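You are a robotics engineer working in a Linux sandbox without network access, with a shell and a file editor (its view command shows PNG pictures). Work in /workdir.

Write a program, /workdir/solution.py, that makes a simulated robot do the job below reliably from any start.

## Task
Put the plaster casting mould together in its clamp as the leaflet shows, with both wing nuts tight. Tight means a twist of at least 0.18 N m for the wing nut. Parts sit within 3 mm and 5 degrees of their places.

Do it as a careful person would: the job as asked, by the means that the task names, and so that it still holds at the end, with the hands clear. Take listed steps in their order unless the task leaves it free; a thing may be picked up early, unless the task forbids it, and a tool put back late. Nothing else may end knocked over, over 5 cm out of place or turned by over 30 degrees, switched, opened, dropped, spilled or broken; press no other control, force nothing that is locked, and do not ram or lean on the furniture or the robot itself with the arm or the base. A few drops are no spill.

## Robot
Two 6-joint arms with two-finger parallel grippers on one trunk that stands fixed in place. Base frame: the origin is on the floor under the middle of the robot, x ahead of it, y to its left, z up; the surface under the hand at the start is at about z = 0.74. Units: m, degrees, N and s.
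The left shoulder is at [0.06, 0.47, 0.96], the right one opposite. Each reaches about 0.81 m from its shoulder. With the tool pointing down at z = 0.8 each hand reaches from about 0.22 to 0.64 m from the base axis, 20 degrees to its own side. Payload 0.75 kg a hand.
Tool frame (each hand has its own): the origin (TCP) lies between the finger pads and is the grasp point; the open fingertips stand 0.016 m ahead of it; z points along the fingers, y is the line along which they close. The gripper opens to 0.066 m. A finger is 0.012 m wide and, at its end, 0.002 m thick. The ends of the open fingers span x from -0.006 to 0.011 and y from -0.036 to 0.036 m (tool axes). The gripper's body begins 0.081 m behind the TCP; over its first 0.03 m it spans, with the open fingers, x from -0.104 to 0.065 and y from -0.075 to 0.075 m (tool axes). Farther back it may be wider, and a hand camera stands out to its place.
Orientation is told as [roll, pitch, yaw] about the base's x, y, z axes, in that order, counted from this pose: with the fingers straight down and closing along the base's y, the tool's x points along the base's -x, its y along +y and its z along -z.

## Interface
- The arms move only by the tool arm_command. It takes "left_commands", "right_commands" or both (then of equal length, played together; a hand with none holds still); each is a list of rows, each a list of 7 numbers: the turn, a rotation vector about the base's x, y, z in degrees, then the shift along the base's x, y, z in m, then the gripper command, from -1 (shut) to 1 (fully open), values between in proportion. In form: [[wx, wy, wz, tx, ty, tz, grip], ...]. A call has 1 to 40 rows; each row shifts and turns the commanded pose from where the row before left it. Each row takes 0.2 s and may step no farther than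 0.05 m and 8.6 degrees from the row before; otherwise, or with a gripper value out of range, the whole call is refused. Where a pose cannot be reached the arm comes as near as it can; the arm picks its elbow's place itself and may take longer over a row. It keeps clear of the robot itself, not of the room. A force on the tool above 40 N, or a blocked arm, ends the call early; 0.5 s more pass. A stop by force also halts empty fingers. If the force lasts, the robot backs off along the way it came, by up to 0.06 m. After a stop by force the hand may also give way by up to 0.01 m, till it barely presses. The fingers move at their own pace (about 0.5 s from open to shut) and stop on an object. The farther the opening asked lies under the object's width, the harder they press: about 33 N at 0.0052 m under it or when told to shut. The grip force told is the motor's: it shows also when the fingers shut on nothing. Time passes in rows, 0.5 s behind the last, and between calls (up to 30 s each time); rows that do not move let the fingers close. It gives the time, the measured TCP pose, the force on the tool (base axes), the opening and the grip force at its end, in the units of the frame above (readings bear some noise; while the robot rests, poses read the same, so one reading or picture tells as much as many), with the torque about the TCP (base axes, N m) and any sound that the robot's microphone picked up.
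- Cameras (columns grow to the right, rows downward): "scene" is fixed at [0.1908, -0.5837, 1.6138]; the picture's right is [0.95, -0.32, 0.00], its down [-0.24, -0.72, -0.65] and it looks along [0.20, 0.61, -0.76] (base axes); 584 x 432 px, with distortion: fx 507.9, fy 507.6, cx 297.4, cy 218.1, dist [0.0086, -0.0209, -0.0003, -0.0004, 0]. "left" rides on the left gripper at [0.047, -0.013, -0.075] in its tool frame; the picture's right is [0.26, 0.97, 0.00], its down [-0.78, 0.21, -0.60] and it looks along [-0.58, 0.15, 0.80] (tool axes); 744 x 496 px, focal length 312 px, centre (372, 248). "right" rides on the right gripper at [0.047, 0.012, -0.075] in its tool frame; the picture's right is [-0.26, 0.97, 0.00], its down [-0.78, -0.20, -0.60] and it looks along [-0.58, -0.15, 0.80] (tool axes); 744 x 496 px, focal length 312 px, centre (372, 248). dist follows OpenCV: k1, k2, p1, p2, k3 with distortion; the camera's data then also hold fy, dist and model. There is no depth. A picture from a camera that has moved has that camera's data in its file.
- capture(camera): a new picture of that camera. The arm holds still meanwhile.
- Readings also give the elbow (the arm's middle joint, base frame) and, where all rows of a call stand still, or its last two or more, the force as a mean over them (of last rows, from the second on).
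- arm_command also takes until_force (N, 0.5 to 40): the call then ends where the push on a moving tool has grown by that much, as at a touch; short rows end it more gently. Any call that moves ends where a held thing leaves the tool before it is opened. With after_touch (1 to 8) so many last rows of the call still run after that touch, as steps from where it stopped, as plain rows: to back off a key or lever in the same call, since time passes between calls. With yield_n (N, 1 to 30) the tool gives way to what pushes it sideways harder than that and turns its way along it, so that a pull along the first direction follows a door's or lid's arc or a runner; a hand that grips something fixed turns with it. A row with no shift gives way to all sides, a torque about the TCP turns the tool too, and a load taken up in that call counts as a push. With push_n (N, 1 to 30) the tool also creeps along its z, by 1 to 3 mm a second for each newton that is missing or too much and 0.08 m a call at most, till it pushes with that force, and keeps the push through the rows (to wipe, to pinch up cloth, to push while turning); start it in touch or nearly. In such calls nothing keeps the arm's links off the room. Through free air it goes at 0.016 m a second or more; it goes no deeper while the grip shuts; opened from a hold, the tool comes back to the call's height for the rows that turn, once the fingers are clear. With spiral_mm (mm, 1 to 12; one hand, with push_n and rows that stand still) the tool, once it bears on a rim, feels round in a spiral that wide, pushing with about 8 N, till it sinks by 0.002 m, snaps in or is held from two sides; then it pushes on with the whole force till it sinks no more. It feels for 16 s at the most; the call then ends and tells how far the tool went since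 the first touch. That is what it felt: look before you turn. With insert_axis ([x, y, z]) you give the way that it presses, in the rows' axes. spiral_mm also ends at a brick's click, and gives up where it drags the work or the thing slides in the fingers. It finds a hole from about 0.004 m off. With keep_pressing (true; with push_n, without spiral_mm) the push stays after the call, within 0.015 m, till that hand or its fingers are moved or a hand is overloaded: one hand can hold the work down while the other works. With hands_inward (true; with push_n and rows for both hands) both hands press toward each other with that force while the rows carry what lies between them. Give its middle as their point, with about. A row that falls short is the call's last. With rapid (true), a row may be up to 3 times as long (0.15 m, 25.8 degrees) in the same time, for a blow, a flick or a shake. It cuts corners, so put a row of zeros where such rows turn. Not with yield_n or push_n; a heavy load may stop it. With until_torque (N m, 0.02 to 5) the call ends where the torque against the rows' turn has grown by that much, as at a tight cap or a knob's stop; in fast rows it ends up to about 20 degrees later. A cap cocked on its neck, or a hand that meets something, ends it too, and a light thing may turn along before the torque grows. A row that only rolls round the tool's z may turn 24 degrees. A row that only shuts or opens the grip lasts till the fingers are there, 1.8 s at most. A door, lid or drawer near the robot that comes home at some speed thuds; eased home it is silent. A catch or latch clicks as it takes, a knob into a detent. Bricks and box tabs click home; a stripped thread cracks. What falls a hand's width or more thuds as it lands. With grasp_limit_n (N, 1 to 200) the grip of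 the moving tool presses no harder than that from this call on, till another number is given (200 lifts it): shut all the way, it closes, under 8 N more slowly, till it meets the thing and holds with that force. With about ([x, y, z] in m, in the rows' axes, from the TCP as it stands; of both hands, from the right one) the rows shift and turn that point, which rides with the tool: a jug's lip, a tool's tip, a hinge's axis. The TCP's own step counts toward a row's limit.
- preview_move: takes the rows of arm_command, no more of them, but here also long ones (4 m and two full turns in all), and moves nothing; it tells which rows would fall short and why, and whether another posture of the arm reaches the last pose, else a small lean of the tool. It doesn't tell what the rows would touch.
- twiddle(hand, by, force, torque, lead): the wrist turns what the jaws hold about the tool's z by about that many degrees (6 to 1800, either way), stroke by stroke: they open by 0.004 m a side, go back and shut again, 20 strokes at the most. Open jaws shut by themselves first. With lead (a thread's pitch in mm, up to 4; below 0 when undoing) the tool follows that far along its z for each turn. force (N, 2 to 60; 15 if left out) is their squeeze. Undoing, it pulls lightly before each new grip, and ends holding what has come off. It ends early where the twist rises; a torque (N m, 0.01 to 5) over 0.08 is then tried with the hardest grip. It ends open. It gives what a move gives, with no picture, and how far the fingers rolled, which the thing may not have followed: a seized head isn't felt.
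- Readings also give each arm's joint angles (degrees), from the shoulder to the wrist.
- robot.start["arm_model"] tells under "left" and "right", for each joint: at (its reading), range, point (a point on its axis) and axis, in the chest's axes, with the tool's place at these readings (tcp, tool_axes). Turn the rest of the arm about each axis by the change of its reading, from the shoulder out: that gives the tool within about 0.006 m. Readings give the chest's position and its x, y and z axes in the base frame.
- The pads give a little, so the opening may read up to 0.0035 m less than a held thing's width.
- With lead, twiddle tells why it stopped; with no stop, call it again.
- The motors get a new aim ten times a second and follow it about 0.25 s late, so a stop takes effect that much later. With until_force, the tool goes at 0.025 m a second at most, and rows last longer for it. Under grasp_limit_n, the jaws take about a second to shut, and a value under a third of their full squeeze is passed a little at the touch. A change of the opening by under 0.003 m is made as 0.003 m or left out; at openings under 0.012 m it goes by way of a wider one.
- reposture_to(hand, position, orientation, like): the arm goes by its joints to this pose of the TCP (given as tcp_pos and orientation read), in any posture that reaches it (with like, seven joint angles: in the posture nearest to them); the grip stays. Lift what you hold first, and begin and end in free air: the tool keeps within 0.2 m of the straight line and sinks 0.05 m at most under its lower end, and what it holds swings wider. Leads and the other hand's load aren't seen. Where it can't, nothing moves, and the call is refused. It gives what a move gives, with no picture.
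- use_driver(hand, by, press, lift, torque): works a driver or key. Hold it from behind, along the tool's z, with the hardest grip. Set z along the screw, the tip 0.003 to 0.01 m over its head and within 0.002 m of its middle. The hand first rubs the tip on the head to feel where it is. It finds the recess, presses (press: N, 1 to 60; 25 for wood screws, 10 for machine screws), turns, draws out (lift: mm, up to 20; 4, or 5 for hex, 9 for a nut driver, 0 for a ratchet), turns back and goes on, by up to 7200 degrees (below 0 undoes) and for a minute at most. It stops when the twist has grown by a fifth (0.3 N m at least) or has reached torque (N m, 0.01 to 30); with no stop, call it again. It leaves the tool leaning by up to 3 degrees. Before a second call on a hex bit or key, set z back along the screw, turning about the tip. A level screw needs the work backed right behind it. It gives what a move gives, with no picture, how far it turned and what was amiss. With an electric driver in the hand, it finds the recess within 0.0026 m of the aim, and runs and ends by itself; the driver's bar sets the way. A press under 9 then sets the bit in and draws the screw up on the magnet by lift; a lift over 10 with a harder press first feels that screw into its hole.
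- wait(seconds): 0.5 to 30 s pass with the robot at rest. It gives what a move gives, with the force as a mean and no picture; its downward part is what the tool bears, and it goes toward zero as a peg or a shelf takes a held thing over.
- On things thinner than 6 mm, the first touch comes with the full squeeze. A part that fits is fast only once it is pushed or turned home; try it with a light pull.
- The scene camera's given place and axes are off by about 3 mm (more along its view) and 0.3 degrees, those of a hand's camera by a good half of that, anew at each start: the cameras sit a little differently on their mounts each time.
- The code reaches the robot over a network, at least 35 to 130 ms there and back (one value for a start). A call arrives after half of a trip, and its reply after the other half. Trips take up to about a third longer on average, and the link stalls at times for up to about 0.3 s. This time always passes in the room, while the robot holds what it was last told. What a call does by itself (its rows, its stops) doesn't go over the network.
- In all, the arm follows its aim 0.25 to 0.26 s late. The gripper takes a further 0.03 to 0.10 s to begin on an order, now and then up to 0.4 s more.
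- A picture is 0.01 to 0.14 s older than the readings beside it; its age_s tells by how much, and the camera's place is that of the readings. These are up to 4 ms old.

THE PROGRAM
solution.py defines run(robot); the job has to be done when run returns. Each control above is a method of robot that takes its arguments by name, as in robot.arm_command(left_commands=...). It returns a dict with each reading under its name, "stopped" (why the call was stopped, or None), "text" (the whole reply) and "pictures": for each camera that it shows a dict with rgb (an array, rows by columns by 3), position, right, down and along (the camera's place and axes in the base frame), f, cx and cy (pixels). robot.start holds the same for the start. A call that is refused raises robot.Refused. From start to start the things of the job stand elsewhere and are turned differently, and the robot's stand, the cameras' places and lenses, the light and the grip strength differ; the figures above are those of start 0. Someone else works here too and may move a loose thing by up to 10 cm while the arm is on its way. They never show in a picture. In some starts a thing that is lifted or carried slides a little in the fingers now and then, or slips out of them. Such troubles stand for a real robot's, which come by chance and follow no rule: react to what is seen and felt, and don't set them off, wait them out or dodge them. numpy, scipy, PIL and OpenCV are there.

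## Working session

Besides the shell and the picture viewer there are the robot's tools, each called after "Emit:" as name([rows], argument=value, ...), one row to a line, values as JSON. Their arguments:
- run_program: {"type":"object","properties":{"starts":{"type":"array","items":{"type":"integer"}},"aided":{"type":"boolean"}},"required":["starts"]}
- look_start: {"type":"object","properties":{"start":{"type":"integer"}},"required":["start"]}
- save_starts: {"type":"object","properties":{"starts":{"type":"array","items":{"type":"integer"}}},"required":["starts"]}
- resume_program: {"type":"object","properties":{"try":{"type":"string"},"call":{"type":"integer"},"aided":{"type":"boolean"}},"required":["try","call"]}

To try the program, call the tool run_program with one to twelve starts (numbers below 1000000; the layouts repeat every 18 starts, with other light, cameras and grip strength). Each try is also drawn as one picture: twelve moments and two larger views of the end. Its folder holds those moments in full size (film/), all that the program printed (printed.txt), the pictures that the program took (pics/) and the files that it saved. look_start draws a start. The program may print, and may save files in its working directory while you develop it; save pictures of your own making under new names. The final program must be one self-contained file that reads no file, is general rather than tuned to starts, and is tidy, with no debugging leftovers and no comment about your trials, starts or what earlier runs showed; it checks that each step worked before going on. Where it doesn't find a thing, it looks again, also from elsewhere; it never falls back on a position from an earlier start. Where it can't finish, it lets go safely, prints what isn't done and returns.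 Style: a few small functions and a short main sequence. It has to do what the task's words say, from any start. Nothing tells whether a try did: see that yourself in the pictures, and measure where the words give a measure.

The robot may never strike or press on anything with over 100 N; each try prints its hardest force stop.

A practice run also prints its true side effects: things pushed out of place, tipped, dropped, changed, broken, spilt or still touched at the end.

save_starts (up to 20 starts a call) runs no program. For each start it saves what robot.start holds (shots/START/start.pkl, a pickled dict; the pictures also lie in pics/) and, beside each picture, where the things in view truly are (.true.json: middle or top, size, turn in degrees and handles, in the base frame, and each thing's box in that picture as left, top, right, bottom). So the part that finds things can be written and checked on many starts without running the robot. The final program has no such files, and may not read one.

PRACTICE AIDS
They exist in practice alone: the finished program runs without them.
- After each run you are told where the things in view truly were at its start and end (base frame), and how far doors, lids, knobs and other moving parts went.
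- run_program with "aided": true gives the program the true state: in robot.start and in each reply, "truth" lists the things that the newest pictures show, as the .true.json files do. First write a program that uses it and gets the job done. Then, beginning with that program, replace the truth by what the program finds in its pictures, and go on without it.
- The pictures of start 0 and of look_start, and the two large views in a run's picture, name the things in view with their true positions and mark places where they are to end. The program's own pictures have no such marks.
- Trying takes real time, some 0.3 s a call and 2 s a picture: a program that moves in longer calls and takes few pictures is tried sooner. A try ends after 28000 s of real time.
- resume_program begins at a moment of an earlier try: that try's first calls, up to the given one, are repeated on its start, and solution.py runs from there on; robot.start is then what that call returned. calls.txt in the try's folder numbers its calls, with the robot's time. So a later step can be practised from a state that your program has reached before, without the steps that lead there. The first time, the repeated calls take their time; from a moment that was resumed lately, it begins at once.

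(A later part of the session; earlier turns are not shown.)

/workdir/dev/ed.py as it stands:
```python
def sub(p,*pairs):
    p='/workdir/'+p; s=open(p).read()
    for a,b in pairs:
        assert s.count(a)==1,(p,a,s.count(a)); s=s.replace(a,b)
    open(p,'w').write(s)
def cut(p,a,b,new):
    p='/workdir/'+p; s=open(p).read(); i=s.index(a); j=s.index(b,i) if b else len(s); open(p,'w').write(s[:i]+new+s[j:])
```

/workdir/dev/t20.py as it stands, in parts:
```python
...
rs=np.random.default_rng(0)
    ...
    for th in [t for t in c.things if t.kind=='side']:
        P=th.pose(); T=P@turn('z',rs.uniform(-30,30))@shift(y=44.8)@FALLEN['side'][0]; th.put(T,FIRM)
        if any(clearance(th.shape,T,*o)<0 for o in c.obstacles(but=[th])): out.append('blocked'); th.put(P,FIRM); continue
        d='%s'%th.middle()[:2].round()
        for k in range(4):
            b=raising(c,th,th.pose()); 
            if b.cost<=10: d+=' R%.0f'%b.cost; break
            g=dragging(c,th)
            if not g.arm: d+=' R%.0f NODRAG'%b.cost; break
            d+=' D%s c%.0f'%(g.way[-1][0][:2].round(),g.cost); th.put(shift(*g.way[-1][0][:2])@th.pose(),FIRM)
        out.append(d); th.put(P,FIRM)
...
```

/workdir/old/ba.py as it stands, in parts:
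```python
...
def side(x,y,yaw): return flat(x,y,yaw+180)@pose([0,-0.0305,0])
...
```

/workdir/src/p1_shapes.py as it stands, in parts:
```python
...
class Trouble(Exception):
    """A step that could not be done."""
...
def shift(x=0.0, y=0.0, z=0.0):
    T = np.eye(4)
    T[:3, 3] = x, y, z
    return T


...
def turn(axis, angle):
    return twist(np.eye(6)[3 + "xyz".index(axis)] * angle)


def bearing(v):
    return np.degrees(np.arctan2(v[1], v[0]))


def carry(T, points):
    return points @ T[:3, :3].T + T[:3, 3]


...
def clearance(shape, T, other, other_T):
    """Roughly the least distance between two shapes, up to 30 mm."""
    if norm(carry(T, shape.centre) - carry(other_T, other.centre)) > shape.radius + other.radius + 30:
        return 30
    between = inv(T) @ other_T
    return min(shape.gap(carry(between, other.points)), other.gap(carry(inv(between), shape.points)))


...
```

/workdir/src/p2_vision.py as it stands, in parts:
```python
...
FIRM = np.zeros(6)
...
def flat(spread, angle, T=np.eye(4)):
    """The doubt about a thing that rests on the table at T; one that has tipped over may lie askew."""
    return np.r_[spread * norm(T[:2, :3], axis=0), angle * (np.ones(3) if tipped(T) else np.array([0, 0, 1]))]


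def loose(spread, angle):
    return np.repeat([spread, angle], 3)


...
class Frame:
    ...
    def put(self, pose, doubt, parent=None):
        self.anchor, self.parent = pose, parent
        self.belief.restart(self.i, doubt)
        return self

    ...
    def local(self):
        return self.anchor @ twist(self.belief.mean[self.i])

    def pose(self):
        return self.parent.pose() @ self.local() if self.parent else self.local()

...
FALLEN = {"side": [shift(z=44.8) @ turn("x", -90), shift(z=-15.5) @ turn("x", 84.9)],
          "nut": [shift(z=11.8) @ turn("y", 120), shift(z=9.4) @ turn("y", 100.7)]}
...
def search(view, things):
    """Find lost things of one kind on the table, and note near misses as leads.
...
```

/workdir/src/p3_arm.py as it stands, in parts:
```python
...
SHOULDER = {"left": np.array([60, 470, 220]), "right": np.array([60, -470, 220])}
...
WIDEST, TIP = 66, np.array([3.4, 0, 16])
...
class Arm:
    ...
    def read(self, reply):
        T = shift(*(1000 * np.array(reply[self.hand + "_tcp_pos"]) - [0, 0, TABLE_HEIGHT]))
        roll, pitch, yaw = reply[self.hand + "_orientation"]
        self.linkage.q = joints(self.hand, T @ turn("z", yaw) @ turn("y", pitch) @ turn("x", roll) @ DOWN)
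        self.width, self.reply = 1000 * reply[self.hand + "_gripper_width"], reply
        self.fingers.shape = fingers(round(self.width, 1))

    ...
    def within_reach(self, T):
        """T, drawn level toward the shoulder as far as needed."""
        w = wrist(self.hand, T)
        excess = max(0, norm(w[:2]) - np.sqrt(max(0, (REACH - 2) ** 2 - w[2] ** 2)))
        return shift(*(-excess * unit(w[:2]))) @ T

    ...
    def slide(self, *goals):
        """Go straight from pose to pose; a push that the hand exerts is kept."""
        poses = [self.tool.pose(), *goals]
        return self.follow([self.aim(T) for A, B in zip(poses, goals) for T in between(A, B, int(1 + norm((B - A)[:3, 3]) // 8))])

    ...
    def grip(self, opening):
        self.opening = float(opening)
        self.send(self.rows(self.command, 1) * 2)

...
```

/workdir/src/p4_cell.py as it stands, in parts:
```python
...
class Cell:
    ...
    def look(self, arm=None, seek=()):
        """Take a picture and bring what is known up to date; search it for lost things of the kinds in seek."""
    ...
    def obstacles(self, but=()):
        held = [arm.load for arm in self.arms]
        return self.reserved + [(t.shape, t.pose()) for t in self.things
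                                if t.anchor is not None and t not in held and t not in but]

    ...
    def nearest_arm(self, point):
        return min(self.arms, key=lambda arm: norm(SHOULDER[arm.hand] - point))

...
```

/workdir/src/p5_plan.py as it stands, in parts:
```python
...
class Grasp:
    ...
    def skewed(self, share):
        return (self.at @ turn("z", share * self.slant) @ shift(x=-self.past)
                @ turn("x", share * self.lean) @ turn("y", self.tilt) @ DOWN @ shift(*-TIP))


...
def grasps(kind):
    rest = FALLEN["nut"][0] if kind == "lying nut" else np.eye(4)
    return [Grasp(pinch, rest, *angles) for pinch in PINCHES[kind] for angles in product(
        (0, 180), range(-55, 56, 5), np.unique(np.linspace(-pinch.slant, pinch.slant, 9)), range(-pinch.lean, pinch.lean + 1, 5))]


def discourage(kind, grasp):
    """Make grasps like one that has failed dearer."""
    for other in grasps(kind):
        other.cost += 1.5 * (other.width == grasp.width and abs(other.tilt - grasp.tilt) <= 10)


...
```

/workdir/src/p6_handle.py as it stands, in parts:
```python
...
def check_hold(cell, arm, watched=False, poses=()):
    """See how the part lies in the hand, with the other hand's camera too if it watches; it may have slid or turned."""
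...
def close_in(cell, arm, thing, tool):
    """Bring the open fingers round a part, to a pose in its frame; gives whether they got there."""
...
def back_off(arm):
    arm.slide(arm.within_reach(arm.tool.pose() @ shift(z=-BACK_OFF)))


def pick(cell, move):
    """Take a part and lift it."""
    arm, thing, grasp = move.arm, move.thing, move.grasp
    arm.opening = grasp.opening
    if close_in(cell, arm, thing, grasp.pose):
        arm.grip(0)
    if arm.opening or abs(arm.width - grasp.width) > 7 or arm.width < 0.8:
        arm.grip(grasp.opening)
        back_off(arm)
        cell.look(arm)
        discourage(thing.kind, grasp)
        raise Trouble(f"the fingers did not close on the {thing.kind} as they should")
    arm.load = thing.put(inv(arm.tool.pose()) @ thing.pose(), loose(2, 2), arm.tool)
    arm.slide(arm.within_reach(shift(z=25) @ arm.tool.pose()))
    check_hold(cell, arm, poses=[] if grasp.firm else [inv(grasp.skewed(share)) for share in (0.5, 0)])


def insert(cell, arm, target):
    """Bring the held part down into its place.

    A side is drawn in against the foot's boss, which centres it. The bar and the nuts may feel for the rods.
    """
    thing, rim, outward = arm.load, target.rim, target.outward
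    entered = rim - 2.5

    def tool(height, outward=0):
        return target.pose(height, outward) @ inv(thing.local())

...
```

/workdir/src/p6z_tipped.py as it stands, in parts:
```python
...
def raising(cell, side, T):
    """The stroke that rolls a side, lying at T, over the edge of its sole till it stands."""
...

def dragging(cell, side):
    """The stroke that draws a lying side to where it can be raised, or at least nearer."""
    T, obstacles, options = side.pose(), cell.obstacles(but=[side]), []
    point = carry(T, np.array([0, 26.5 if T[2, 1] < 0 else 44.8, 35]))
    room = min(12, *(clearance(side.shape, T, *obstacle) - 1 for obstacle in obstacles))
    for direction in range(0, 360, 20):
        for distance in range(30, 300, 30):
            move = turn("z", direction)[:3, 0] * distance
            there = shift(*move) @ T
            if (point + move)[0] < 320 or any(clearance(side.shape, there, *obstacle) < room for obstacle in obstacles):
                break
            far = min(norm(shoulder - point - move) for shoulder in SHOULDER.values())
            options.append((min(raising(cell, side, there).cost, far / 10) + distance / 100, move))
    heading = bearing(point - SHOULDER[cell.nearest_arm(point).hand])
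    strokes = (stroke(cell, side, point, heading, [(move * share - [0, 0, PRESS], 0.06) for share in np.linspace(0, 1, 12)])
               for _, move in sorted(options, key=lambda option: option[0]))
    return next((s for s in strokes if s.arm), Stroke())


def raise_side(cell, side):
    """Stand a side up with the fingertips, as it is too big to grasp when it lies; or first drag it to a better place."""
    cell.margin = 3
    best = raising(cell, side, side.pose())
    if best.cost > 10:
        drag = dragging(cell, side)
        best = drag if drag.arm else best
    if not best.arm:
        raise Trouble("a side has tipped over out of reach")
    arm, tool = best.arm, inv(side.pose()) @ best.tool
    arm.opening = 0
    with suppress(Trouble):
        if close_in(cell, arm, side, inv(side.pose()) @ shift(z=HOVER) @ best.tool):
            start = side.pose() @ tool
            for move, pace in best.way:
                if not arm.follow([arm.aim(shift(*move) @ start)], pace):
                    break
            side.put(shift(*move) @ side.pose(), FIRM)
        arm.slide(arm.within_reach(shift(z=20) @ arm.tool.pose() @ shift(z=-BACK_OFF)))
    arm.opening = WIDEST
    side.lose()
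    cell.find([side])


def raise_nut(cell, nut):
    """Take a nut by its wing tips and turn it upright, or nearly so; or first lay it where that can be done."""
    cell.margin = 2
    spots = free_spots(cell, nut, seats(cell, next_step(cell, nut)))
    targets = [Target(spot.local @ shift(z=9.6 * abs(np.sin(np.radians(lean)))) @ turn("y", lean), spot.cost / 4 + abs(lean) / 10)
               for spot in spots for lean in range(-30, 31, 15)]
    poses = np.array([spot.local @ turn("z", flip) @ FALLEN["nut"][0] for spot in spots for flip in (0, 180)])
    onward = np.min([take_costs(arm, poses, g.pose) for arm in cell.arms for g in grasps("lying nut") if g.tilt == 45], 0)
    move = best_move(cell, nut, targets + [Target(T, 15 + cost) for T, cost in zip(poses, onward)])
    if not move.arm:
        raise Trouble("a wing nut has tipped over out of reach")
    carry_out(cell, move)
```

```bash
cd /workdir/dev; cat replay.py | head -40; cut -c1-210 /tmp/rp1.txt | awk 'NR<=400' | head -170
```

```text
# replay.py part/parts RUN[.START[:first look]]...   replays held sequences
from lib import *
import re
def segments(d):
    segs=[]; cur=None; looks=[]
    for l in open(d+'/printed.txt'):
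        m=re.match(r'\[(\d+) (\d+)s\] +(\S+) *(.*)',l)
        if not m:
            if l.startswith('Trying') and 'slipped' in l: cur=None
            continue
        if m[3]=='look': looks.append((int(m[4].split()[0]),m[4].split()[1]))
        elif m[3]=='held':
            if cur is None: cur=dict(groups=[],old=[],desc=''); segs.append(cur); g=looks[-1:]
            else: g=looks[-2:] if len(looks)>1 and looks[-1][1]!=cur['groups'][0][0][1] else looks[-1:]
            cur['groups'].append(g); looks=[]; e=re.search(r'err \[(.*?)\]',l); cur['old'].append(np.array(e[1].split(),float) if e else np.full(3,np.nan))
        elif m[3]=='PICK' and cur: cur['desc']=' '.join(m[4].split()[:6])
        elif m[3]=='PLACED': cur=None
    return segs
class Feed(Replay):
    def capture(s,camera):
        d=s.queue.pop(0); s.d=d; DBG['pic']=d['pic']
        DBG['truth']=d['truth']
        for a,b,f in zip(s.c.arms,d['before']['arms'],d['before']['frames'][11::4]):
            a.linkage.q=f['q']; a.width=b['width']; a.fingers.shape=fingers(round(a.width,1))
        return {'pictures':{camera:d['pic']}}
import lib; Cell.look=lib._look
def play(d,seg,hook=None):
    rd=lambda n:pickle.load(open(d+'/look_%03d.pkl'%n,'rb'))
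    R=Feed(); c=R.c=Cell(R); restore(c,rd(seg['groups'][0][0][0])['before']); a=[x for x in c.arms if x.load][0]; th=a.load; out=[]
    g=min(grasps(th.kind),key=lambda g:norm((g.pose@th.local()-np.eye(4))*[30,30,30,1]))
    for k,grp in enumerate(seg['groups']):
        R.queue=[rd(n) for n,_ in grp]
        if k: check_hold(c,a,len(grp)>1)
        else: first_hold(c,a,g)
        tr=[np.array(x['centre'])*1000-[0,0,740]-th.middle() for x in R.d['truth'] or [] if th.kind in x['name']]
        tt=[x['tilt'] for x in R.d['truth'] or [] if th.kind in x['name']]
        out.append((-min(tr,key=norm) if tr else np.full(3,np.nan),th.score or 0,np.degrees(np.arccos(th.pose()[2,2]))-tt[np.argmin(norm(tr,axis=1))] if tr else np.nan))
        if hook: hook(c,a,grp)
    return out
if 'first_hold' not in globals():
24.21:10 foot left t-50 w42 | z old -0 -0 -1 0 -0 -1 0 -10 -1 0 | new -0 -0 -1 0 -0 -0 0 -10 -1 0 | xy old 5 new 4 | sc 75 73 71 94 91 92 88 70 70 94 | tilt 1 | 54s
24.22:10 nut left t-45 s12 w4 | z old -1 -0 -0 | new -0 -2 -1 | xy old 6 new 6 | sc 63 63 53 | tilt 3 | 14s
24.22:18 foot left t5 w42 | z old -1 2 -0 0 0 | new -1 0 -0 0 0 | xy old 5 new 4 | sc 87 86 86 95 92 | tilt 0 | 31s
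24.24:10 foot left t-15 w42 | z old 0 2 -2 0 0 0 -0 | new 1 2 -2 0 0 -5 1 | xy old 4 new 4 | sc 85 83 84 73 84 85 83 | tilt 1 | 60s
24.26:10 foot right t-15 w42 | z old 1 0 -0 0 | new 1 1 -0 0 | xy old 1 new 1 | sc 88 81 80 88 | tilt 0 | 23s
24.28:108 side right t10 w15 | z old 0 -1 -0 | new -2 -3 -1 | xy old 5 new 6 | sc 92 98 100 | tilt 2 | 5s
24.28:114 side left t-5 w15 | z old 2 2 2 1 2 1 | new 2 1 1 1 1 1 | xy old 7 new 6 | sc 90 89 91 92 86 74 | tilt 3 | 25s
24.28:12 side left t-45 w15 | z old -0 -0 -0 | new 1 0 -0 | xy old 7 new 5 | sc 69 97 98 | tilt 0 | 13s
24.28:129 collar left t5 w24 | z old -0 2 2 1 0 | new -0 0 1 1 1 | xy old 7 new 6 | sc 92 91 89 87 88 | tilt 1 | 33s
24.28:161 nut left t5 w38 | z old 1 -0 -0 3 -0 | new 1 -0 -0 3 -0 | xy old 6 new 6 | sc 90 67 67 63 67 | tilt 1 | 18s
24.28:174 nut right t-25 w38 | z old 1 0 -0 2 -0 -0 | new 1 0 -0 2 -0 -0 | xy old 5 new 5 | sc 87 81 82 78 81 81 | tilt 1 | 21s
24.28:18 nut left t-20 l-10 w38 | z old 1 0 0 | new 1 0 0 | xy old 6 new 6 | sc 78 85 83 | tilt 1 | 10s
24.28:24 foot left t0 w42 | z old -0 0 0 0 0 -1 -0 0 -0 0 1 0 -0 -0 | new -0 0 0 0 0 -1 -0 0 -0 0 -0 0 -0 -0 | xy old 6 new 5 | sc 88 89 88 87 97 88 87 92 90 94 89 89 89 95 | tilt 1 | 59s
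24.28:55 side left t-15 w15 | z old 1 0 -0 0 | new 2 0 0 0 | xy old 6 new 6 | sc 95 96 98 96 | tilt 1 | 36s
24.28:66 side left t0 w15 | z old -0 0 0 -0 1 | new -0 0 0 0 1 | xy old 6 new 6 | sc 88 87 93 80 87 | tilt 1 | 16s
24.28:79 side right t-10 w15 | z old -0 1 1 | new 1 2 1 | xy old 5 new 5 | sc 88 89 88 | tilt 0 | 5s
24.28:85 side left t-15 w15 | z old 0 7 7 6 6 5 4 3 2 1 | new 1 1 1 -0 1 1 -0 0 0 0 | xy old 7 new 6 | sc 93 91 90 91 93 82 82 95 85 87 | tilt 0 | 43s
24.29:10 side left t55 s20 l-10 w15 | z old 2 1 0 | new 2 1 0 | xy old 4 new 4 | sc 74 86 83 | tilt 1 | 8s
24.29:107 nut right t-40 w38 | z old 0 0 0 0 0 -0 | new 0 0 0 -0 0 -1 | xy old 9 new 9 | sc 91 87 85 88 86 86 | tilt 1 | 31s
24.29:16 foot left t-15 w42 | z old 0 0 0 -1 -2 | new 0 0 0 3 -0 | xy old 4 new 5 | sc 84 84 85 71 93 | tilt 0 | 34s
24.29:29 side right t30 w15 | z old 1 0 -0 -0 0 | new 1 0 -0 -0 0 | xy old 6 new 6 | sc 76 97 86 94 91 | tilt 1 | 15s
24.29:42 side left t-10 w15 | z old 0 1 -0 -0 0 | new 1 1 -0 0 1 | xy old 7 new 7 | sc 91 87 87 92 80 | tilt 0 | 20s
24.29:55 side right t-15 w15 | z old 0 0 -0 0 0 | new 1 0 0 0 1 | xy old 8 new 8 | sc 93 87 82 67 78 | tilt 0 | 27s
24.29:68 side right t-15 w15 | z old 2 0 -1 0 0 | new 2 0 -0 1 1 | xy old 7 new 6 | sc 80 73 91 66 88 | tilt 2 | 19s
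24.29:81 collar left t-15 w24 | z old -0 1 0 -0 | new -0 1 0 -0 | xy old 6 new 6 | sc 91 87 78 90 | tilt 0 | 18s
24.29:92 bar left t-25 w50 | z old -0 0 0 0 0 -0 | new -0 0 0 0 0 -0 | xy old 7 new 7 | sc 89 92 91 88 84 77 | tilt 1 | 19s
24.30:13 foot right t-35 w42 | z old -0 | new 0 | xy old 8 new 8 | sc 88 | tilt 1 | 4s
24.32:10 foot left t5 w42 | z old 2 1 0 -0 0 | new 2 1 0 -0 0 | xy old 7 new 7 | sc 86 85 84 95 98 | tilt 1 | 27s
24.33:10 side left t45 s10 l-5 w15 | z old 0 1 1 | new 1 1 1 | xy old 3 new 3 | sc 77 93 92 | tilt 1 | 6s
24.33:101 collar left t-15 w24 | z old 0 1 0 0 1 | new 0 0 0 1 1 | xy old 2 new 2 | sc 87 84 92 82 82 | tilt 0 | 18s
24.33:114 bar left t-30 w50 | z old 1 0 -0 -0 -0 -1 | new 1 0 -0 -0 -0 -1 | xy old 3 new 3 | sc 87 85 85 76 82 72 | tilt 0 | 22s
24.33:129 nut left t-40 w38 | z old -0 1 1 2 1 | new -0 1 1 1 1 | xy old 1 new 1 | sc 87 76 74 71 69 | tilt 2 | 14s
24.33:16 foot left t-15 w42 | z old 0 0 -1 1 -0 1 | new 0 -0 -1 1 -0 1 | xy old 2 new 2 | sc 86 86 85 93 86 89 | tilt 0 | 31s
24.33:31 side right t5 w15 | z old 1 -0 0 | new 1 -0 1 | xy old 1 new 1 | sc 87 88 88 | tilt 0 | 5s
24.33:37 side left t-35 l5 w15 | z old 0 -0 0 0 | new 1 -0 0 0 | xy old 2 new 2 | sc 87 88 87 86 | tilt 1 | 13s
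24.33:48 side left t-15 w15 | z old 1 0 0 0 | new 2 1 0 1 | xy old 2 new 2 | sc 91 91 84 72 | tilt 0 | 13s
24.33:59 side right t40 w15 | z old -1 -1 -1 | new -3 1 1 | xy old 1 new 3 | sc 80 78 77 | tilt 2 | 5s
24.33:65 side left t-35 w15 | z old 1 0 0 0 0 1 | new 1 0 -0 0 -0 0 | xy old 2 new 2 | sc 74 72 64 67 66 57 | tilt 1 | 18s
24.33:80 side right t5 w15 | z old 0 2 1 | new 0 2 1 | xy old 1 new 1 | sc 88 89 89 | tilt 1 | 4s
24.33:86 side left t-15 w15 | z old -1 0 1 1 1 1 | new -1 0 1 1 0 0 | xy old 2 new 1 | sc 90 88 86 95 85 85 | tilt 1 | 18s
25.19:12 foot left t35 w42 | z old 0 0 0 0 | new 0 0 0 0 | xy old 3 new 3 | sc 90 86 89 90 | tilt 1 | 14s
25.19:23 side left t30 l-5 w15 | z old 0 -0 -0 0 | new 1 -0 -0 0 | xy old 4 new 4 | sc 80 95 94 91 | tilt 1 | 11s
25.19:34 side right t5 w15 | z old 0 2 2 | new 0 2 1 | xy old 4 new 4 | sc 94 94 93 | tilt 0 | 5s
25.19:40 side left t-25 w15 | z old -0 -8 -10 -8 -0 | new 0 1 0 0 0 | xy old 4 new 3 | sc 85 69 77 86 73 | tilt 0 | 18s
25.19:53 side right t0 w15 | z old -1 1 0 | new -1 1 0 | xy old 4 new 4 | sc 91 90 90 | tilt 1 | 4s
25.19:59 side left t50 w15 | z old -1 -0 0 -0 -0 | new -1 -0 0 -0 -0 | xy old 4 new 4 | sc 97 86 79 88 86 | tilt 1 | 17s
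25.21:11 foot left t-55 w42 | z old -0 -1 -0 -0 -2 -1 -2 -1 -1 -2 -1 -1 -0 -0 -2 -2 -3 -2 -2 -4 -4 -4 -3 -4 -4 -5 -1 | new 0 -1 -1 0 -1 0 -0 0 -1 -0 0 -1 -0 0 -1 -0 0 0 1 -1 -0 -0 0 -0 -0 -1 0 | xy old 15 new 5
25.21:65 foot right t-35 w42 | z old 1 -0 -0 0 0 -0 0 1 | new 1 -0 -0 0 0 -0 0 1 | xy old 3 new 3 | sc 77 74 72 77 71 79 76 88 | tilt 1 | 45s
25.21:84 side right t30 l5 w15 | z old 0 0 -2 0 -0 | new 0 0 -0 1 -0 | xy old 5 new 3 | sc 85 86 81 91 89 | tilt 1 | 15s
25.21:97 side right t40 w15 | z old -1 -0 -5 -3 | new -1 0 0 0 | xy old 5 new 3 | sc 82 87 61 88 | tilt 2 | 19s
25.22:10 nut left t-40 l5 w4 | z old 0 1 1 | new -0 1 -4 | xy old 7 new 6 | sc 74 78 56 | tilt 2 | 5s
25.22:16 foot left t5 w42 | z old -0 0 0 -0 0 | new -0 0 0 -0 0 | xy old 4 new 4 | sc 87 86 86 97 95 | tilt 0 | 28s
25.22:40 side left t10 w15 | z old 0 0 1 -4 | new 0 -0 1 0 | xy old 4 new 3 | sc 90 93 96 91 | tilt 1 | 15s
25.24:10 foot left t-15 w42 | z old 1 1 1 -0 0 0 -3 1 1 -0 1 -0 0 | new 1 1 1 -0 1 0 -3 1 1 -1 1 -1 1 | xy old 5 new 5 | sc 84 81 84 84 93 91 79 84 84 97 83 82 95 | tilt 1 | 116s
25.24:39 side right t-35 w15 | z old 1 0 0 0 | new 1 0 0 0 | xy old 5 new 5 | sc 83 89 86 83 | tilt 1 | 15s
25.24:50 side right t45 w15 | z old -0 0 -4 -11 | new -0 0 1 0 | xy old 5 new 4 | sc 82 83 75 83 | tilt 1 | 18s
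25.25:21 foot left t-20 w42 | z old 1 0 1 1 -0 | new 1 0 1 1 -0 | xy old 5 new 5 | sc 84 71 67 72 100 | tilt 1 | 24s
25.25:34 side right t-5 w15 | z old 2 1 1 | new 0 -0 0 | xy old 8 new 6 | sc 88 88 87 | tilt 1 | 5s
25.25:40 side left t30 l-5 w15 | z old 2 1 -0 -1 | new 2 1 -0 -0 | xy old 6 new 6 | sc 84 90 90 93 | tilt 1 | 16s
25.25:51 side right t5 w15 | z old 1 1 1 | new 2 1 1 | xy old 7 new 7 | sc 95 90 86 | tilt 1 | 6s
25.25:57 side left t-20 w15 | z old 0 0 0 -10 | new 1 0 -0 1 | xy old 7 new 7 | sc 98 82 81 63 | tilt 1 | 20s
25.25:68 side left t-40 w15 | z old -2 -0 0 0 0 | new 1 -0 0 0 -0 | xy old 6 new 6 | sc 55 65 76 76 60 | tilt 1 | 28s
25.25:81 side right t5 w15 | z old 0 -0 1 | new 0 -0 1 | xy old 6 new 6 | sc 90 91 89 | tilt 1 | 4s
25.30:13 foot right t-35 w42 | z old 0 -0 0 2 -0 | new 0 -0 0 2 -0 | xy old 8 new 8 | sc 90 67 68 64 98 | tilt 1 | 30s
25.30:26 side right t30 l5 w15 | z old -1 -0 -0 0 | new -0 -0 0 1 | xy old 10 new 9 | sc 83 91 91 94 | tilt 1 | 14s
25.30:37 side right t35 w15 | z old -1 1 0 1 -0 -5 -0 0 | new 0 1 0 1 0 -1 -0 0 | xy old 14 new 9 | sc 93 72 56 48 59 63 61 64 | tilt 1 | 37s
25.30:56 side right t10 w15 | z old -1 -0 -0 -0 | new -1 0 -0 -0 | xy old 10 new 10 | sc 99 89 90 98 | tilt 1 | 17s
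25.32:10 foot left t5 w42 | z old 2 0 0 1 -0 | new 2 0 0 1 -0 | xy old 8 new 8 | sc 87 88 87 87 94 | tilt 1 | 21s
25.32:23 side right t5 w15 | z old 0 0 -0 | new 1 1 0 | xy old 7 new 7 | sc 90 88 89 | tilt 1 | 8s
25.32:29 side left t-5 w15 | z old 0 1 1 0 | new 0 1 0 1 | xy old 9 new 9 | sc 96 87 89 91 | tilt 0 | 16s
25.32:40 side right t5 w15 | z old -0 2 2 | new 0 2 3 | xy old 8 new 7 | sc 91 90 89 | tilt 1 | 5s
25.32:46 side left t5 w15 | z old -0 1 1 0 | new 0 1 1 0 | xy old 9 new 9 | sc 87 86 93 82 | tilt 1 | 16s
25.32:57 side right t-15 w15 | z old 1 0 1 | new 2 1 1 | xy old 8 new 7 | sc 92 93 93 | tilt 1 | 5s
25.32:63 side left t0 w15 | z old 2 0 -1 -0 -0 | new 0 1 0 0 0 | xy old 9 new 8 | sc 93 89 82 87 82 | tilt 0 | 17s
25.34:10 foot left t5 w42 | z old 1 0 0 1 -0 | new 1 0 0 1 -0 | xy old 3 new 3 | sc 83 85 82 88 89 | tilt 0 | 21s
25.34:23 side left t0 w15 | z old 0 1 1 0 | new 0 1 1 1 | xy old 3 new 2 | sc 92 89 96 96 | tilt 0 | 23s
25.34:34 side left t-40 w15 | z old -2 -1 -0 -0 | new 1 -0 0 0 | xy old 4 new 3 | sc 92 64 53 43 | tilt 1 | 18s
25.34:45 side right t5 w15 | z old -0 1 1 | new -0 1 1 | xy old 2 new 2 | sc 89 88 88 | tilt 0 | 4s
25.34:51 side left t0 w15 | z old 0 1 1 -0 0 | new 0 1 0 0 0 | xy old 3 new 3 | sc 93 82 84 86 89 | tilt 1 | 21s
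33.36:10 foot left t-15 w42 | z old 0 -0 1 1 1 | new 0 -0 1 1 1 | xy old 4 new 4 | sc 82 77 80 81 89 | tilt 0 | 17s
33.36:23 side right t30 w16 | z old -2 -1 -1 -0 | new -1 -1 -1 0 | xy old 6 new 5 | sc 83 88 86 92 | tilt 3 | 10s
33.36:34 side right t35 w16 | z old 2 -0 0 | new 3 -0 0 | xy old 3 new 3 | sc 97 98 98 | tilt 1 | 5s
33.36:40 side left t15 w16 | z old 1 0 0 1 | new 1 0 0 1 | xy old 2 new 2 | sc 88 89 90 87 | tilt 0 | 10s
33.36:51 side right t25 l5 w16 | z old 1 0 0 | new 1 0 0 | xy old 3 new 3 | sc 85 82 83 | tilt 1 | 3s
33.36:57 side right t-15 w16 | z old -0 -0 1 -0 -0 | new -0 0 1 -0 0 | xy old 2 new 2 | sc 97 89 86 95 87 | tilt 0 | 15s
33.36:70 side left t-20 l-20 w16 | z old -13 -12 -25 | new 0 2 2 | xy old 10 new 2 | sc 91 93 93 | tilt 0 | 7s
33.37:10 foot left t35 w42 | z old 0 -0 -0 0 -1 | new 0 -0 -0 0 -1 | xy old 2 new 2 | sc 90 87 89 90 90 | tilt 1 | 18s
33.37:104 bar left t40 w50 | z old 0 -0 -1 1 -0 -1 | new 0 -0 -1 1 -0 -1 | xy old 4 new 4 | sc 80 81 75 64 53 60 | tilt 1 | 22s
33.37:119 nut left t-20 w38 | z old 1 -0 1 -0 | new 1 -1 1 -0 | xy old 2 new 2 | sc 81 65 65 60 | tilt 1 | 15s
33.37:130 nut right t-35 w38 | z old 1 0 1 1 0 | new 0 0 1 1 0 | xy old 2 new 2 | sc 92 87 83 85 81 | tilt 2 | 16s
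33.37:23 side left t30 l-5 w16 | z old 1 0 0 0 | new 1 1 0 0 | xy old 3 new 3 | sc 84 97 88 94 | tilt 1 | 11s
33.37:34 side right t5 w16 | z old 1 2 1 | new 1 1 1 | xy old 2 new 2 | sc 87 92 91 | tilt 1 | 5s
33.37:40 side left t-25 w16 | z old 0 0 -1 1 1 | new 1 0 -1 1 1 | xy old 3 new 2 | sc 72 83 84 81 80 | tilt 0 | 16s
33.37:53 side right t0 w16 | z old -0 1 1 | new -0 1 1 | xy old 4 new 4 | sc 95 95 96 | tilt 0 | 4s
33.37:59 side left t40 l5 w16 | z old -0 0 -1 0 0 | new 0 1 -1 0 0 | xy old 3 new 3 | sc 85 65 65 63 61 | tilt 1 | 16s
33.37:72 side right t-20 w16 | z old -2 -0 -0 | new 0 2 1 | xy old 4 new 3 | sc 89 90 90 | tilt 1 | 6s
33.37:78 side left t-20 l5 w16 | z old 0 1 0 0 0 | new 0 1 0 0 0 | xy old 2 new 2 | sc 95 83 90 73 80 | tilt 1 | 14s
33.37:91 collar left t30 w24 | z old -0 -1 -0 0 0 | new -0 -1 -0 0 1 | xy old 6 new 6 | sc 91 87 88 87 88 | tilt 1 | 22s
33.38:10 foot left t-15 w42 | z old 1 1 0 1 -0 | new 1 1 0 1 -0 | xy old 5 new 5 | sc 86 73 85 86 97 | tilt 1 | 26s
33.38:109 nut right t0 w38 | z old -0 1 0 | new -0 1 0 | xy old 5 new 5 | sc 87 92 89 | tilt 1 | 5s
33.38:115 nut left t-5 w38 | z old -1 0 0 0 -0 | new -1 0 1 0 -0 | xy old 6 new 6 | sc 83 69 67 70 76 | tilt 1 | 18s
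33.38:128 nut right t15 w38 | z old 0 -0 -0 -0 -1 | new 1 -1 -0 -0 -1 | xy old 4 new 4 | sc 80 84 87 81 84 | tilt 1 | 17s
33.38:23 side right t30 w16 | z old -0 -0 1 -0 | new -1 -0 1 -0 | xy old 5 new 5 | sc 82 100 85 88 | tilt 2 | 11s
33.38:34 side right t0 w16 | z old -0 1 1 | new -0 1 1 | xy old 4 new 5 | sc 89 91 91 | tilt 1 | 5s
33.38:40 side left t-15 w16 | z old 1 0 1 0 | new 1 0 0 1 | xy old 5 new 5 | sc 99 82 91 87 | tilt 1 | 11s
33.38:51 side right t5 w16 | z old -0 1 -0 1 0 | new -0 1 0 1 0 | xy old 5 new 5 | sc 91 100 98 100 98 | tilt 1 | 14s
33.38:64 side left t-35 w16 | z old 1 0 0 | new 0 1 1 | xy old 5 new 5 | sc 76 81 80 | tilt 1 | 6s
33.38:70 side left t-15 w16 | z old -0 1 -0 2 1 | new 0 1 -0 3 1 | xy old 5 new 6 | sc 93 92 86 91 94 | tilt 3 | 16s
33.38:83 collar left t-15 w24 | z old 1 1 0 0 | new 1 1 0 0 | xy old 5 new 5 | sc 94 98 75 71 | tilt 0 | 13s
33.38:94 bar left t-30 w50 | z old -0 0 0 0 1 -1 | new -0 0 0 0 1 -1 | xy old 5 new 5 | sc 90 94 80 91 79 74 | tilt 1 | 20s
33.39:10 foot left t45 w42 | z old 0 0 1 0 0 -0 -1 -0 0 | new 0 0 1 0 0 -1 -1 -0 0 | xy old 4 new 4 | sc 85 86 81 86 85 77 84 88 96 | tilt 1 | 36s
33.39:100 bar right t-30 w50 | z old 0 -0 0 0 0 -0 | new 0 -0 0 0 0 -0 | xy old 3 new 3 | sc 89 79 87 79 78 72 | tilt 0 | 28s
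33.39:115 nut right t-35 w38 | z old -0 0 -0 0 0 | new -0 0 1 1 1 | xy old 2 new 2 | sc 89 82 81 83 87 | tilt 0 | 16s
33.39:128 nut right t-25 w18 | z old -0 1 1 -0 0 | new -0 -0 0 -0 0 | xy old 2 new 2 | sc 89 83 82 85 88 | tilt 1 | 23s
33.39:31 side right t-35 l-5 w16 | z old -7 -2 -2 -3 | new 1 0 1 -0 | xy old 6 new 2 | sc 84 87 76 80 | tilt 0 | 13s
33.39:42 side right t35 w16 | z old 1 -0 0 1 0 | new -0 -0 0 1 0 | xy old 3 new 3 | sc 80 70 72 86 82 | tilt 2 | 29s
33.39:55 side right t-15 w16 | z old 0 0 -0 0 0 | new 1 0 -0 0 0 | xy old 3 new 3 | sc 86 80 82 76 74 | tilt 1 | 15s
33.39:68 side right t-15 w16 | z old -0 0 0 -0 1 | new -0 -0 -0 -0 0 | xy old 4 new 3 | sc 90 78 86 95 93 | tilt 1 | 19s
33.39:81 collar left t35 w24 | z old -0 0 -0 -0 -0 | new -0 0 -0 -0 -0 | xy old 5 new 5 | sc 82 84 79 82 84 | tilt 1 | 18s
33.39:94 bar left t20 l-10 w10 | z old -0 2 2 | new -0 1 2 | xy old 4 new 4 | sc 86 64 63 | tilt 4 | 3s
33.40:106 bar left t0 l5 w10 | z old 0 -0 -0 | new 0 -0 -0 | xy old 6 new 6 | sc 68 72 70 | tilt 1 | 5s
33.40:112 bar left t0 w50 | z old 0 -0 0 -0 -0 0 | new 0 -1 0 -0 -0 0 | xy old 5 new 5 | sc 91 92 99 82 77 72 | tilt 0 | 20s
33.40:127 nut left t5 w38 | z old 0 -0 0 -0 1 | new 0 -0 0 -0 1 | xy old 5 new 5 | sc 90 83 86 81 83 | tilt 0 | 16s
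33.40:143 nut left t-30 s6 w4 | z old -0 -0 -0 | new -0 0 1 | xy old 6 new 6 | sc 87 90 66 | tilt 2 | 4s
33.40:149 nut left t-5 w38 | z old -0 1 1 0 0 | new -0 1 1 0 0 | xy old 5 new 5 | sc 87 76 88 84 85 | tilt 1 | 20s
33.40:20 foot left t5 w42 | z old -0 0 -0 0 0 | new -0 0 -0 0 0 | xy old 5 new 5 | sc 91 91 91 95 91 | tilt 0 | 23s
33.40:33 side left t-15 w16 | z old 0 0 -0 0 | new 1 0 -0 0 | xy old 5 new 5 | sc 92 94 88 89 | tilt 1 | 15s
33.40:44 side left t10 w16 | z old -0 1 1 0 1 | new -0 1 1 0 0 | xy old 6 new 6 | sc 86 88 79 82 87 | tilt 1 | 14s
33.40:57 side right t5 w16 | z old 1 0 1 | new 1 1 1 | xy old 3 new 3 | sc 81 92 98 | tilt 1 | 6s
33.40:63 side left t0 w16 | z old -0 0 1 0 0 | new -0 0 0 0 1 | xy old 5 new 5 | sc 95 91 80 88 83 | tilt 1 | 16s
33.40:76 side right t-20 w16 | z old -0 0 0 | new -0 0 1 | xy old 5 new 5 | sc 98 86 88 | tilt 1 | 4s
33.40:82 side left t5 w16 | z old 0 0 -1 0 | new 0 0 -1 0 | xy old 4 new 4 | sc 92 76 96 85 | tilt 1 | 12s
33.40:93 collar left t5 w24 | z old 1 0 0 0 0 | new 1 0 0 0 0 | xy old 5 new 5 | sc 94 96 92 97 97 | tilt 0 | 19s
33.41:109 nut right t5 w38 | z old 0 1 1 | new 0 0 1 | xy old 6 new 6 | sc 92 93 90 | tilt 1 | 5s
33.41:115 nut left t-5 w38 | z old -0 0 0 0 0 | new -0 0 0 0 0 | xy old 8 new 8 | sc 86 66 70 82 85 | tilt 1 | 17s
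33.41:128 nut right t-10 w38 | z old -0 -0 0 0 -0 | new -0 -0 0 0 -0 | xy old 7 new 7 | sc 91 83 84 84 79 | tilt 1 | 19s
33.41:13 foot left t-15 w42 | z old 0 0 -0 0 1 | new 0 0 -0 1 1 | xy old 5 new 5 | sc 84 83 84 71 77 | tilt 0 | 20s
33.41:26 side right t-35 w16 | z old -0 0 -0 0 | new 0 0 0 0 | xy old 7 new 7 | sc 94 90 91 89 | tilt 1 | 11s
33.41:37 side left t-10 w16 | z old 0 0 -0 0 1 | new 1 0 -0 0 1 | xy old 7 new 7 | sc 95 89 88 83 44 | tilt 1 | 16s
33.41:50 side right t15 w16 | z old 0 1 -1 0 0 | new 0 1 -0 0 0 | xy old 9 new 9 | sc 89 87 79 71 73 | tilt 1 | 21s
33.41:63 side right t40 w16 | z old 1 -2 -2 | new 1 -2 -2 | xy old 8 new 8 | sc 79 79 76 | tilt 1 | 6s
33.41:69 side left t-15 w16 | z old -0 0 1 0 | new 0 0 1 0 | xy old 7 new 7 | sc 90 76 79 89 | tilt 0 | 12s
33.41:80 collar left t15 w24 | z old 1 0 -0 0 0 | new 1 1 -0 0 0 | xy old 8 new 8 | sc 88 90 87 88 88 | tilt 1 | 16s
33.41:93 bar left t-25 w50 | z old 0 -0 -0 0 -0 0 | new 0 -0 -0 0 -0 0 | xy old 10 new 10 | sc 81 89 91 86 73 71 | tilt 1 | 17s
33.43:102 side right t5 w16 | z old 0 -1 -0 | new 0 -1 -0 | xy old 5 new 5 | sc 93 92 92 | tilt 0 | 6s
33.43:108 side left t-20 w16 | z old -1 0 0 0 | new -1 0 1 0 | xy old 5 new 5 | sc 100 69 72 84 | tilt 1 | 13s
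33.43:119 collar left t-20 w24 | z old -0 -0 0 -0 0 | new -0 -0 1 -0 0 | xy old 9 new 9 | sc 97 90 72 74 77 | tilt 1 | 22s
33.43:12 foot left t-20 w42 | z old 1 0 1 1 -0 | new 1 0 1 1 -0 | xy old 5 new 5 | sc 85 75 65 75 77 | tilt 0 | 18s
33.43:132 bar left t40 s-12 w50 | z old 0 -1 -1 | new 0 -1 -1 | xy old 9 new 9 | sc 80 69 67 | tilt 1 | 6s
33.43:144 bar left t35 w50 | z old -0 -1 -0 -0 -0 -0 | new -0 -1 -0 -0 -0 -0 | xy old 5 new 5 | sc 74 78 81 71 53 61 | tilt 1 | 32s
33.43:159 nut left t-15 w38 | z old 1 | new 1 | xy old 2 new 2 | sc 89 | tilt 0 | 2s
33.43:164 nut left t30 w38 | z old 1 1 0 0 0 | new 1 1 0 0 0 | xy old 5 new 5 | sc 87 73 65 73 73 | tilt 1 | 22s
33.43:25 side right t-5 w16 | z old 1 1 2 | new 1 1 1 | xy old 8 new 8 | sc 89 88 85 | tilt 1 | 6s
33.43:31 side left t30 l-5 w16 | z old 1 1 -0 -0 | new 1 1 0 -0 | xy old 5 new 5 | sc 86 85 87 94 | tilt 1 | 12s
33.43:42 side right t5 w16 | z old 1 1 0 | new 1 1 1 | xy old 6 new 6 | sc 90 87 86 | tilt 0 | 4s
33.43:48 side left t-20 w16 | z old 0 -11 -12 -11 -11 -11 -11 -11 -8 -8 -7 -18 -18 -18 | new 0 1 -0 1 1 1 0 1 0 0 1 1 0 1 | xy old 7 new 6 | sc 98 70 60 63 64 59 85 70 65 64 62 76 68 61 | tilt 0 | 54s
33.43:79 side left t-35 w16 | z old -1 -0 0 1 1 1 1 1 1 -0 | new 3 0 0 1 0 -0 0 1 0 0 | xy old 7 new 5 | sc 73 76 82 68 71 78 80 76 71 64 | tilt 1 | 28s
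33.52:25 foot left t5 w42 | z old 0 -0 0 0 0 -1 -0 0 -0 | new 0 -0 0 1 0 -1 -0 0 -0 | xy old 3 new 3 | sc 86 80 83 86 87 79 78 88 80 | tilt 1 | 38s
33.52:46 side left t0 w16 | z old -0 0 1 0 | new 0 0 0 -0 | xy old 3 new 3 | sc 93 88 83 86 | tilt 1 | 17s
33.52:60 side right t5 w16 | z old -0 2 1 | new -0 1 1 | xy old 3 new 3 | sc 92 85 86 | tilt 0 | 6s
33.52:66 side left t5 w16 | z old 2 | new 1 | xy old 4 new 4 | sc 98 | tilt 4 | 6s
33.52:70 side right t-55 w16 | z old -2 -0 0 | new -2 -2 -1 | xy old 8 new 8 | sc 66 68 67 | tilt 6 | 5s
33.52:76 side left t15 w16 | z old 0 1 1 -0 -1 | new -1 1 1 -0 0 | xy old 3 new 4 | sc 75 64 77 68 73 | tilt 1 | 14s
```

```bash
cd /workdir; grep -h "PICK" runs/03[3-6]*/printed.txt runs/025*/printed.txt | python -c "
import sys,re,numpy as np
rows=[]
for l in sys.stdin:
    m=re.search(r'PICK (\w+) (\w+) (t\S+ s\S+ l\S+ w\S+) w (\S+) in hand \[(.*?)\] score (\S+)',l)
    if m: v=np.array(m[5].split(),float); rows.append((np.linalg.norm(v[:3]),m[1],m[3],v.round(),m[6]))
rows.sort(key=lambda r:-r[0]); print(len(rows))
for r in rows[:22]: print(r)
print(sorted(float(r[4]) for r in rows)[:8])
"; grep -n "def slide" -A4 src/p3_arm.py
```

```text
177
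(np.float64(17.733020047357982), 'side', 't-20 s0 l-20 w16', array([11.,  2., 14., -3., -1.,  1.]), '0.87')
(np.float64(15.515798400340216), 'side', 't50 s40 l0 w15', array([  9.,  11.,   7.,  33.,  -1., -34.]), '0.77')
(np.float64(15.191444960898222), 'side', 't35 s0 l0 w16', array([-13.,   2.,   8.,   2.,  -1.,  -2.]), '0.97')
(np.float64(14.357576397150043), 'side', 't5 s0 l0 w16', array([-2., -0., 14., -0., -0.,  1.]), '0.72')
(np.float64(11.3017697729161), 'side', 't-35 s0 l-5 w16', array([ 1., -6., 10., -2.,  7.,  1.]), '0.67')
(np.float64(7.159608927867499), 'side', 't50 s-10 l10 w15', array([  3.,  -6.,   3., -19.,  -2.,   5.]), '0.69')
(np.float64(6.48074069840786), 'bar', 't40 s-16 l0 w50', array([  4.,  -4.,   3., -11.,   1.,  13.]), '0.84')
(np.float64(6.468384651518491), 'bar', 't40 s-12 l0 w50', array([ 6., -3.,  1., -8.,  0., 10.]), '0.80')
(np.float64(6.331666447310692), 'side', 't-15 s0 l-15 w15', array([ 5.,  3.,  0.,  8., -2., -5.]), '0.76')
(np.float64(5.766281297335398), 'nut', 't-35 s0 l0 w19', array([ 5., -0.,  2., -0.,  1.,  0.]), '0.03')
(np.float64(5.42125446737192), 'bar', 't-40 s16 l0 w50', array([ -4.,  -2.,   3.,  -9.,  -0., -12.]), '0.78')
(np.float64(5.303772242470448), 'side', 't-40 s0 l0 w15', array([0., 4., 3., 5., 3., 2.]), '0.80')
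(np.float64(4.703190406521938), 'side', 't35 s0 l0 w16', array([-1., -2., -4., -5., -1.,  4.]), '0.78')
(np.float64(4.182104733265296), 'side', 't30 s0 l0 w16', array([-2.,  1.,  3.,  2.,  0., -4.]), '0.91')
(np.float64(4.112177038990417), 'bar', 't-30 s0 l15 w10', array([ -0.,  -4.,  -0., -15.,  -0.,   8.]), '0.78')
(np.float64(3.8483762809787714), 'side', 't30 s0 l0 w16', array([-3.,  1.,  2.,  2.,  4., -3.]), '0.81')
(np.float64(3.7589892258425004), 'side', 't-55 s0 l0 w16', array([-2., -2.,  2., -1.,  3.,  2.]), '0.66')
(np.float64(3.721558813185679), 'side', 't5 s0 l0 w16', array([ 2.,  1.,  3., -9.,  2., 24.]), '0.01')
(np.float64(3.5242020373412193), 'foot', 't-35 s0 l0 w42', array([ 4.,  0., -0.,  1., -0., -0.]), '0.86')
(np.float64(3.4727510708370675), 'side', 't45 s0 l0 w15', array([ 2., -3.,  0., -5., -1.,  2.]), '0.78')
(np.float64(3.4669871646719432), 'side', 't40 s0 l5 w16', array([ 2.,  2., -0.,  4.,  1., -3.]), '0.78')
(np.float64(3.407345007480164), 'side', 't10 s0 l0 w16', array([-0., -0.,  3.,  1., -1.,  0.]), '0.85')
[0.01, 0.03, 0.09, 0.11, 0.24, 0.32, 0.54, 0.57]
154:    def slide(self, *goals):
155-        """Go straight from pose to pose; a push that the hand exerts is kept."""
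156-        poses = [self.tool.pose(), *goals]
157-        return self.follow([self.aim(T) for A, B in zip(poses, goals) for T in between(A, B, int(1 + norm((B - A)[:3, 3]) // 8))])
158-
```

```bash
cd /workdir/dev; cat > /tmp/p.py <<'EOF'
from ed import *
cut('src/p6_handle.py','def pick(cell, move):','def insert(','''def pick(cell, move):
    """Take a part and lift it; if it isn't held as it should be, let it go again where it stood."""
    arm, thing, grasp = move.arm, move.thing, move.grasp
    arm.opening = grasp.opening
    if close_in(cell, arm, thing, grasp.pose):
        arm.grip(0)
    if not arm.opening and abs(arm.width - grasp.width) <= 7 and arm.width > 0.8:
        down = arm.tool.pose()
        arm.load = thing.put(inv(down) @ thing.pose(), loose(2, 2), arm.tool)
        arm.slide(arm.within_reach(shift(z=25) @ down))
        check_hold(cell, arm, poses=[] if grasp.firm else [inv(grasp.skewed(share)) for share in (0.5, 0)])
        if thing.score > 0.35 and norm(carry(thing.local() @ grasp.pose, TIP) - TIP) < 10:
            return
        arm.slide(down)
        arm.load = None
        thing.put(thing.origin, flat(4, 4, thing.origin))
    arm.grip(grasp.opening)
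    back_off(arm)
    cell.look(arm)
    discourage(thing.kind, grasp)
    raise Trouble(f"the fingers did not get a good hold of the {thing.kind}")


''')
sub('src/p6z_tipped.py',
('''for g in grasps("lying nut") if g.tilt == 45], 0)''','''for g in grasps("lying nut") if g.pose[2, 2] < -0.2], 0)'''),
('''def dragging(cell, side):
    """The stroke that draws a lying side to where it can be raised, or at least nearer."""
''','''def dragging(cell, side):
    """The stroke that draws a lying side to where it is clearly easier to raise, if any."""
    def hardship(move):
        far = min(norm(shoulder - point - move) for shoulder in SHOULDER.values())
        return min(raising(cell, side, shift(*move) @ T).cost, far / 10) + norm(move) / 100

'''),
('''            there = shift(*move) @ T
            if (point + move)[0] < 320 or any(clearance(side.shape, there, *obstacle) < room for obstacle in obstacles):
                break
            far = min(norm(shoulder - point - move) for shoulder in SHOULDER.values())
            options.append((min(raising(cell, side, there).cost, far / 10) + distance / 100, move))
    heading = bearing(point - SHOULDER[cell.nearest_arm(point).hand])
''','''            if (point + move)[0] < 320 or any(clearance(side.shape, shift(*move) @ T, *body) < room for body in obstacles):
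                break
            options.append((hardship(move), move))
    heading, now = bearing(point - SHOULDER[cell.nearest_arm(point).hand]), hardship(np.zeros(3))
'''),
('''               for _, move in sorted(options, key=lambda option: option[0]))''','''               for cost, move in sorted(options, key=lambda option: option[0]) if cost < now - 2)'''),
('''    best = raising(cell, side, side.pose())
    if best.cost > 10:
        drag = dragging(cell, side)
        best = drag if drag.arm else best
''','''    best = dragging(cell, side)
    best = best if best.arm else raising(cell, side, side.pose())
'''))
s=open('t20.py').read()
s=s.replace('''            b=raising(c,th,th.pose()); 
            if b.cost<=10: d+=' R%.0f'%b.cost; break
            g=dragging(c,th)
            if not g.arm: d+=' R%.0f NODRAG'%b.cost; break
''','''            b=raising(c,th,th.pose()); g=dragging(c,th)
            if not g.arm: d+=' R%.0f'%b.cost; break
''').replace("P@turn('z',rs.uniform(-30,30))@shift(y=44.8)","P@turn('z',rs.uniform(-30,30))@shift(y=44.8)")
s=s.replace("        if any(clearance(th.shape,T,*o)<0","        for k in range(9):\n            if any(clearance(th.shape,th.pose(),*o)<0 for o in c.obstacles(but=[th])): T=P@turn('z',rs.uniform(-180,180))@shift(y=44.8)@FALLEN['side'][0]; th.put(T,FIRM)\n        if any(clearance(th.shape,T,*o)<0")
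open('t20.py','w').write(s)
EOF
PYTHONPATH=. python /tmp/p.py; (timeout 550 python t20.py 0 1 2 3 4 5 6 7 8 & timeout 550 python t20.py 9 10 11 12 13 14 15 16 17; wait)
```

```text
0 [ 433. -238.] R0 | [275. -79.] R0 | [559. 170.] Rinf | [ 580. -192.] D[-150.    0.] c0 Rinf | nut[ 563. -329.] t5 c15 lean120 t30 c6 lean30 | nut[ 363. -141.] t0 c15 lean120 t5 c15 lean120 t5 c15 lean120 8s
9 [ 273. -158.] R0 | [ 395. -445.] R2 | [ 356. -373.] D[ 5. 30.] c1 R0 | blocked | nut[ 583. -349.] t0 c16 lean120 t30 c7 lean30 | nut[ 597. -405.] t0 c15 lean120 t30 c6 lean30 19s
1 [ 533. -159.] D[-92. -77.] c0 R0 | [ 385. -133.] D[ 15. -26.] c0 R0 | [ 553. -463.] R0 | [ 273. -106.] R0 | nut[ 588. -269.] t30 c8 lean30 | nut[446.  46.] t30 c7 lean30 13s
10 [512. -65.] R0 | [298. -76.] R0 | [656.  49.] Rinf | [ 568. -329.] R0 | nut[ 464. -224.] t40 c10 lean30 | nut[581.  92.] FAIL 7s
2 [ 612. -238.] R0 | [ 507. -306.] R1 | [684. 166.] D[-92.  77.] c3 R1 | [ 583. -352.] D[-46.  39.] c0 R1 | nut[ 435. -222.] t5 c16 lean120 t30 c6 lean30 | nut[ 295. -276.] t30 c8 lean30 16s
11 [622. -69.] Rinf | [ 524. -187.] Rinf | [ 482. -275.] R1 | [ 603. -428.] R0 | nut[ 459. -331.] t5 c16 lean120 t30 c6 lean30 | nut[ 388. -200.] t10 c16 lean120 t30 c6 lean30 22s
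3 [356. -57.] R0 | [ 380. -257.] R1 | [ 737. -228.] D[-85. -31.] c7 R0 | [ 521. -369.] R0 | nut[ 718. -346.] t-25 c17 lean120 t30 c7 lean30 | nut[ 601. -490.] t30 c9 lean30 15s
12 [ 350. -253.] R0 | [ 295. -139.] R1 | [ 483. -325.] R0 | [ 674. -320.] D[-113.  -41.] c1 R1 | nut[ 453. -402.] t30 c7 lean30 | nut[412.  20.] t30 c7 lean30 10s
4 [ 590. -153.] R1 | [405. 172.] D[-28. -10.] c0 R0 | [511.  69.] R2 | [ 428. -115.] R0 | nut[685. 106.] FAIL | nut[397. 104.] t30 c7 lean30 11s
13 [ 605. -126.] D[-10. -59.] c1 Rinf | [383. -76.] R0 | [443. -91.] Rinf | [ 544. -105.] D[30.  0.] c0 R0 | nut[ 261. -141.] t30 c8 lean30 | nut[ 616. -249.] t30 c8 lean30 10s
5 [ 605. -164.] D[-30. -52.] c0 R1 | [ 427. -396.] R0 | [294.  24.] R0 | [ 608. -335.] R0 | nut[ 379. -221.] t30 c7 lean30 | nut[ 450. -204.] t30 c7 lean30 11s
14 [ 523. -208.] R0 | [ 418. -353.] R0 | [ 603. -102.] D[-15.  26.] c1 R1 | [671.  29.] Rinf | nut[347.  69.] t40 c10 lean30 | nut[309. 226.] t30 c7 lean30 13s
6 [ 565. -208.] R1 | [ 625. -288.] R0 | [618. -81.] D[  21. -118.] c2 D[-28. -10.] c1 Rinf | [ 348. -321.] R0 | nut[ 387. -152.] t30 c7 lean30 | nut[311. -64.] t40 c11 lean30 10s
15 [ 342. -280.] R0 | [ 460. -449.] R0 | [655. -53.] D[ -42. -236.] c11 R2 | [ 530. -295.] R0 | nut[ 514. -145.] t5 c15 lean120 t30 c6 lean30 | nut[ 307. -194.] t30 c8 lean30 13s
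7 [477. -73.] D[-92. -77.] c0 R0 | [ 410. -202.] R0 | [ 511. -258.] R0 | [ 571. -141.] R0 | nut[320. -53.] t30 c7 lean30 | nut[457.  97.] t30 c7 lean30 15s
16 [ 357. -203.] R1 | [349.  72.] R0 | [ 687. -112.] D[ -90. -156.] c6 R1 | [ 525. -167.] R0 | nut[475. -15.] t-15 c16 lean120 t30 c6 lean30 | nut[608. -36.] FAIL 8s
8 [ 565. -436.] R1 | [ 460. -338.] R0 | [ 581. -278.] Rinf | [ 333. -266.] R1 | nut[ 366. -416.] t30 c8 lean30 | nut[ 483. -270.] t30 c8 lean30 10s
17 [415. -19.] R0 | [ 388. -196.] R1 | [ 652. -361.] D[-85. -31.] c0 R0 | [ 601. -177.] R0 | nut[ 495. -154.] t5 c15 lean120 t10 c15 lean120 t10 c15 lean120 | nut[ 321. -140.] t5 c15 lean120 t30 c6 lean30 13s
```

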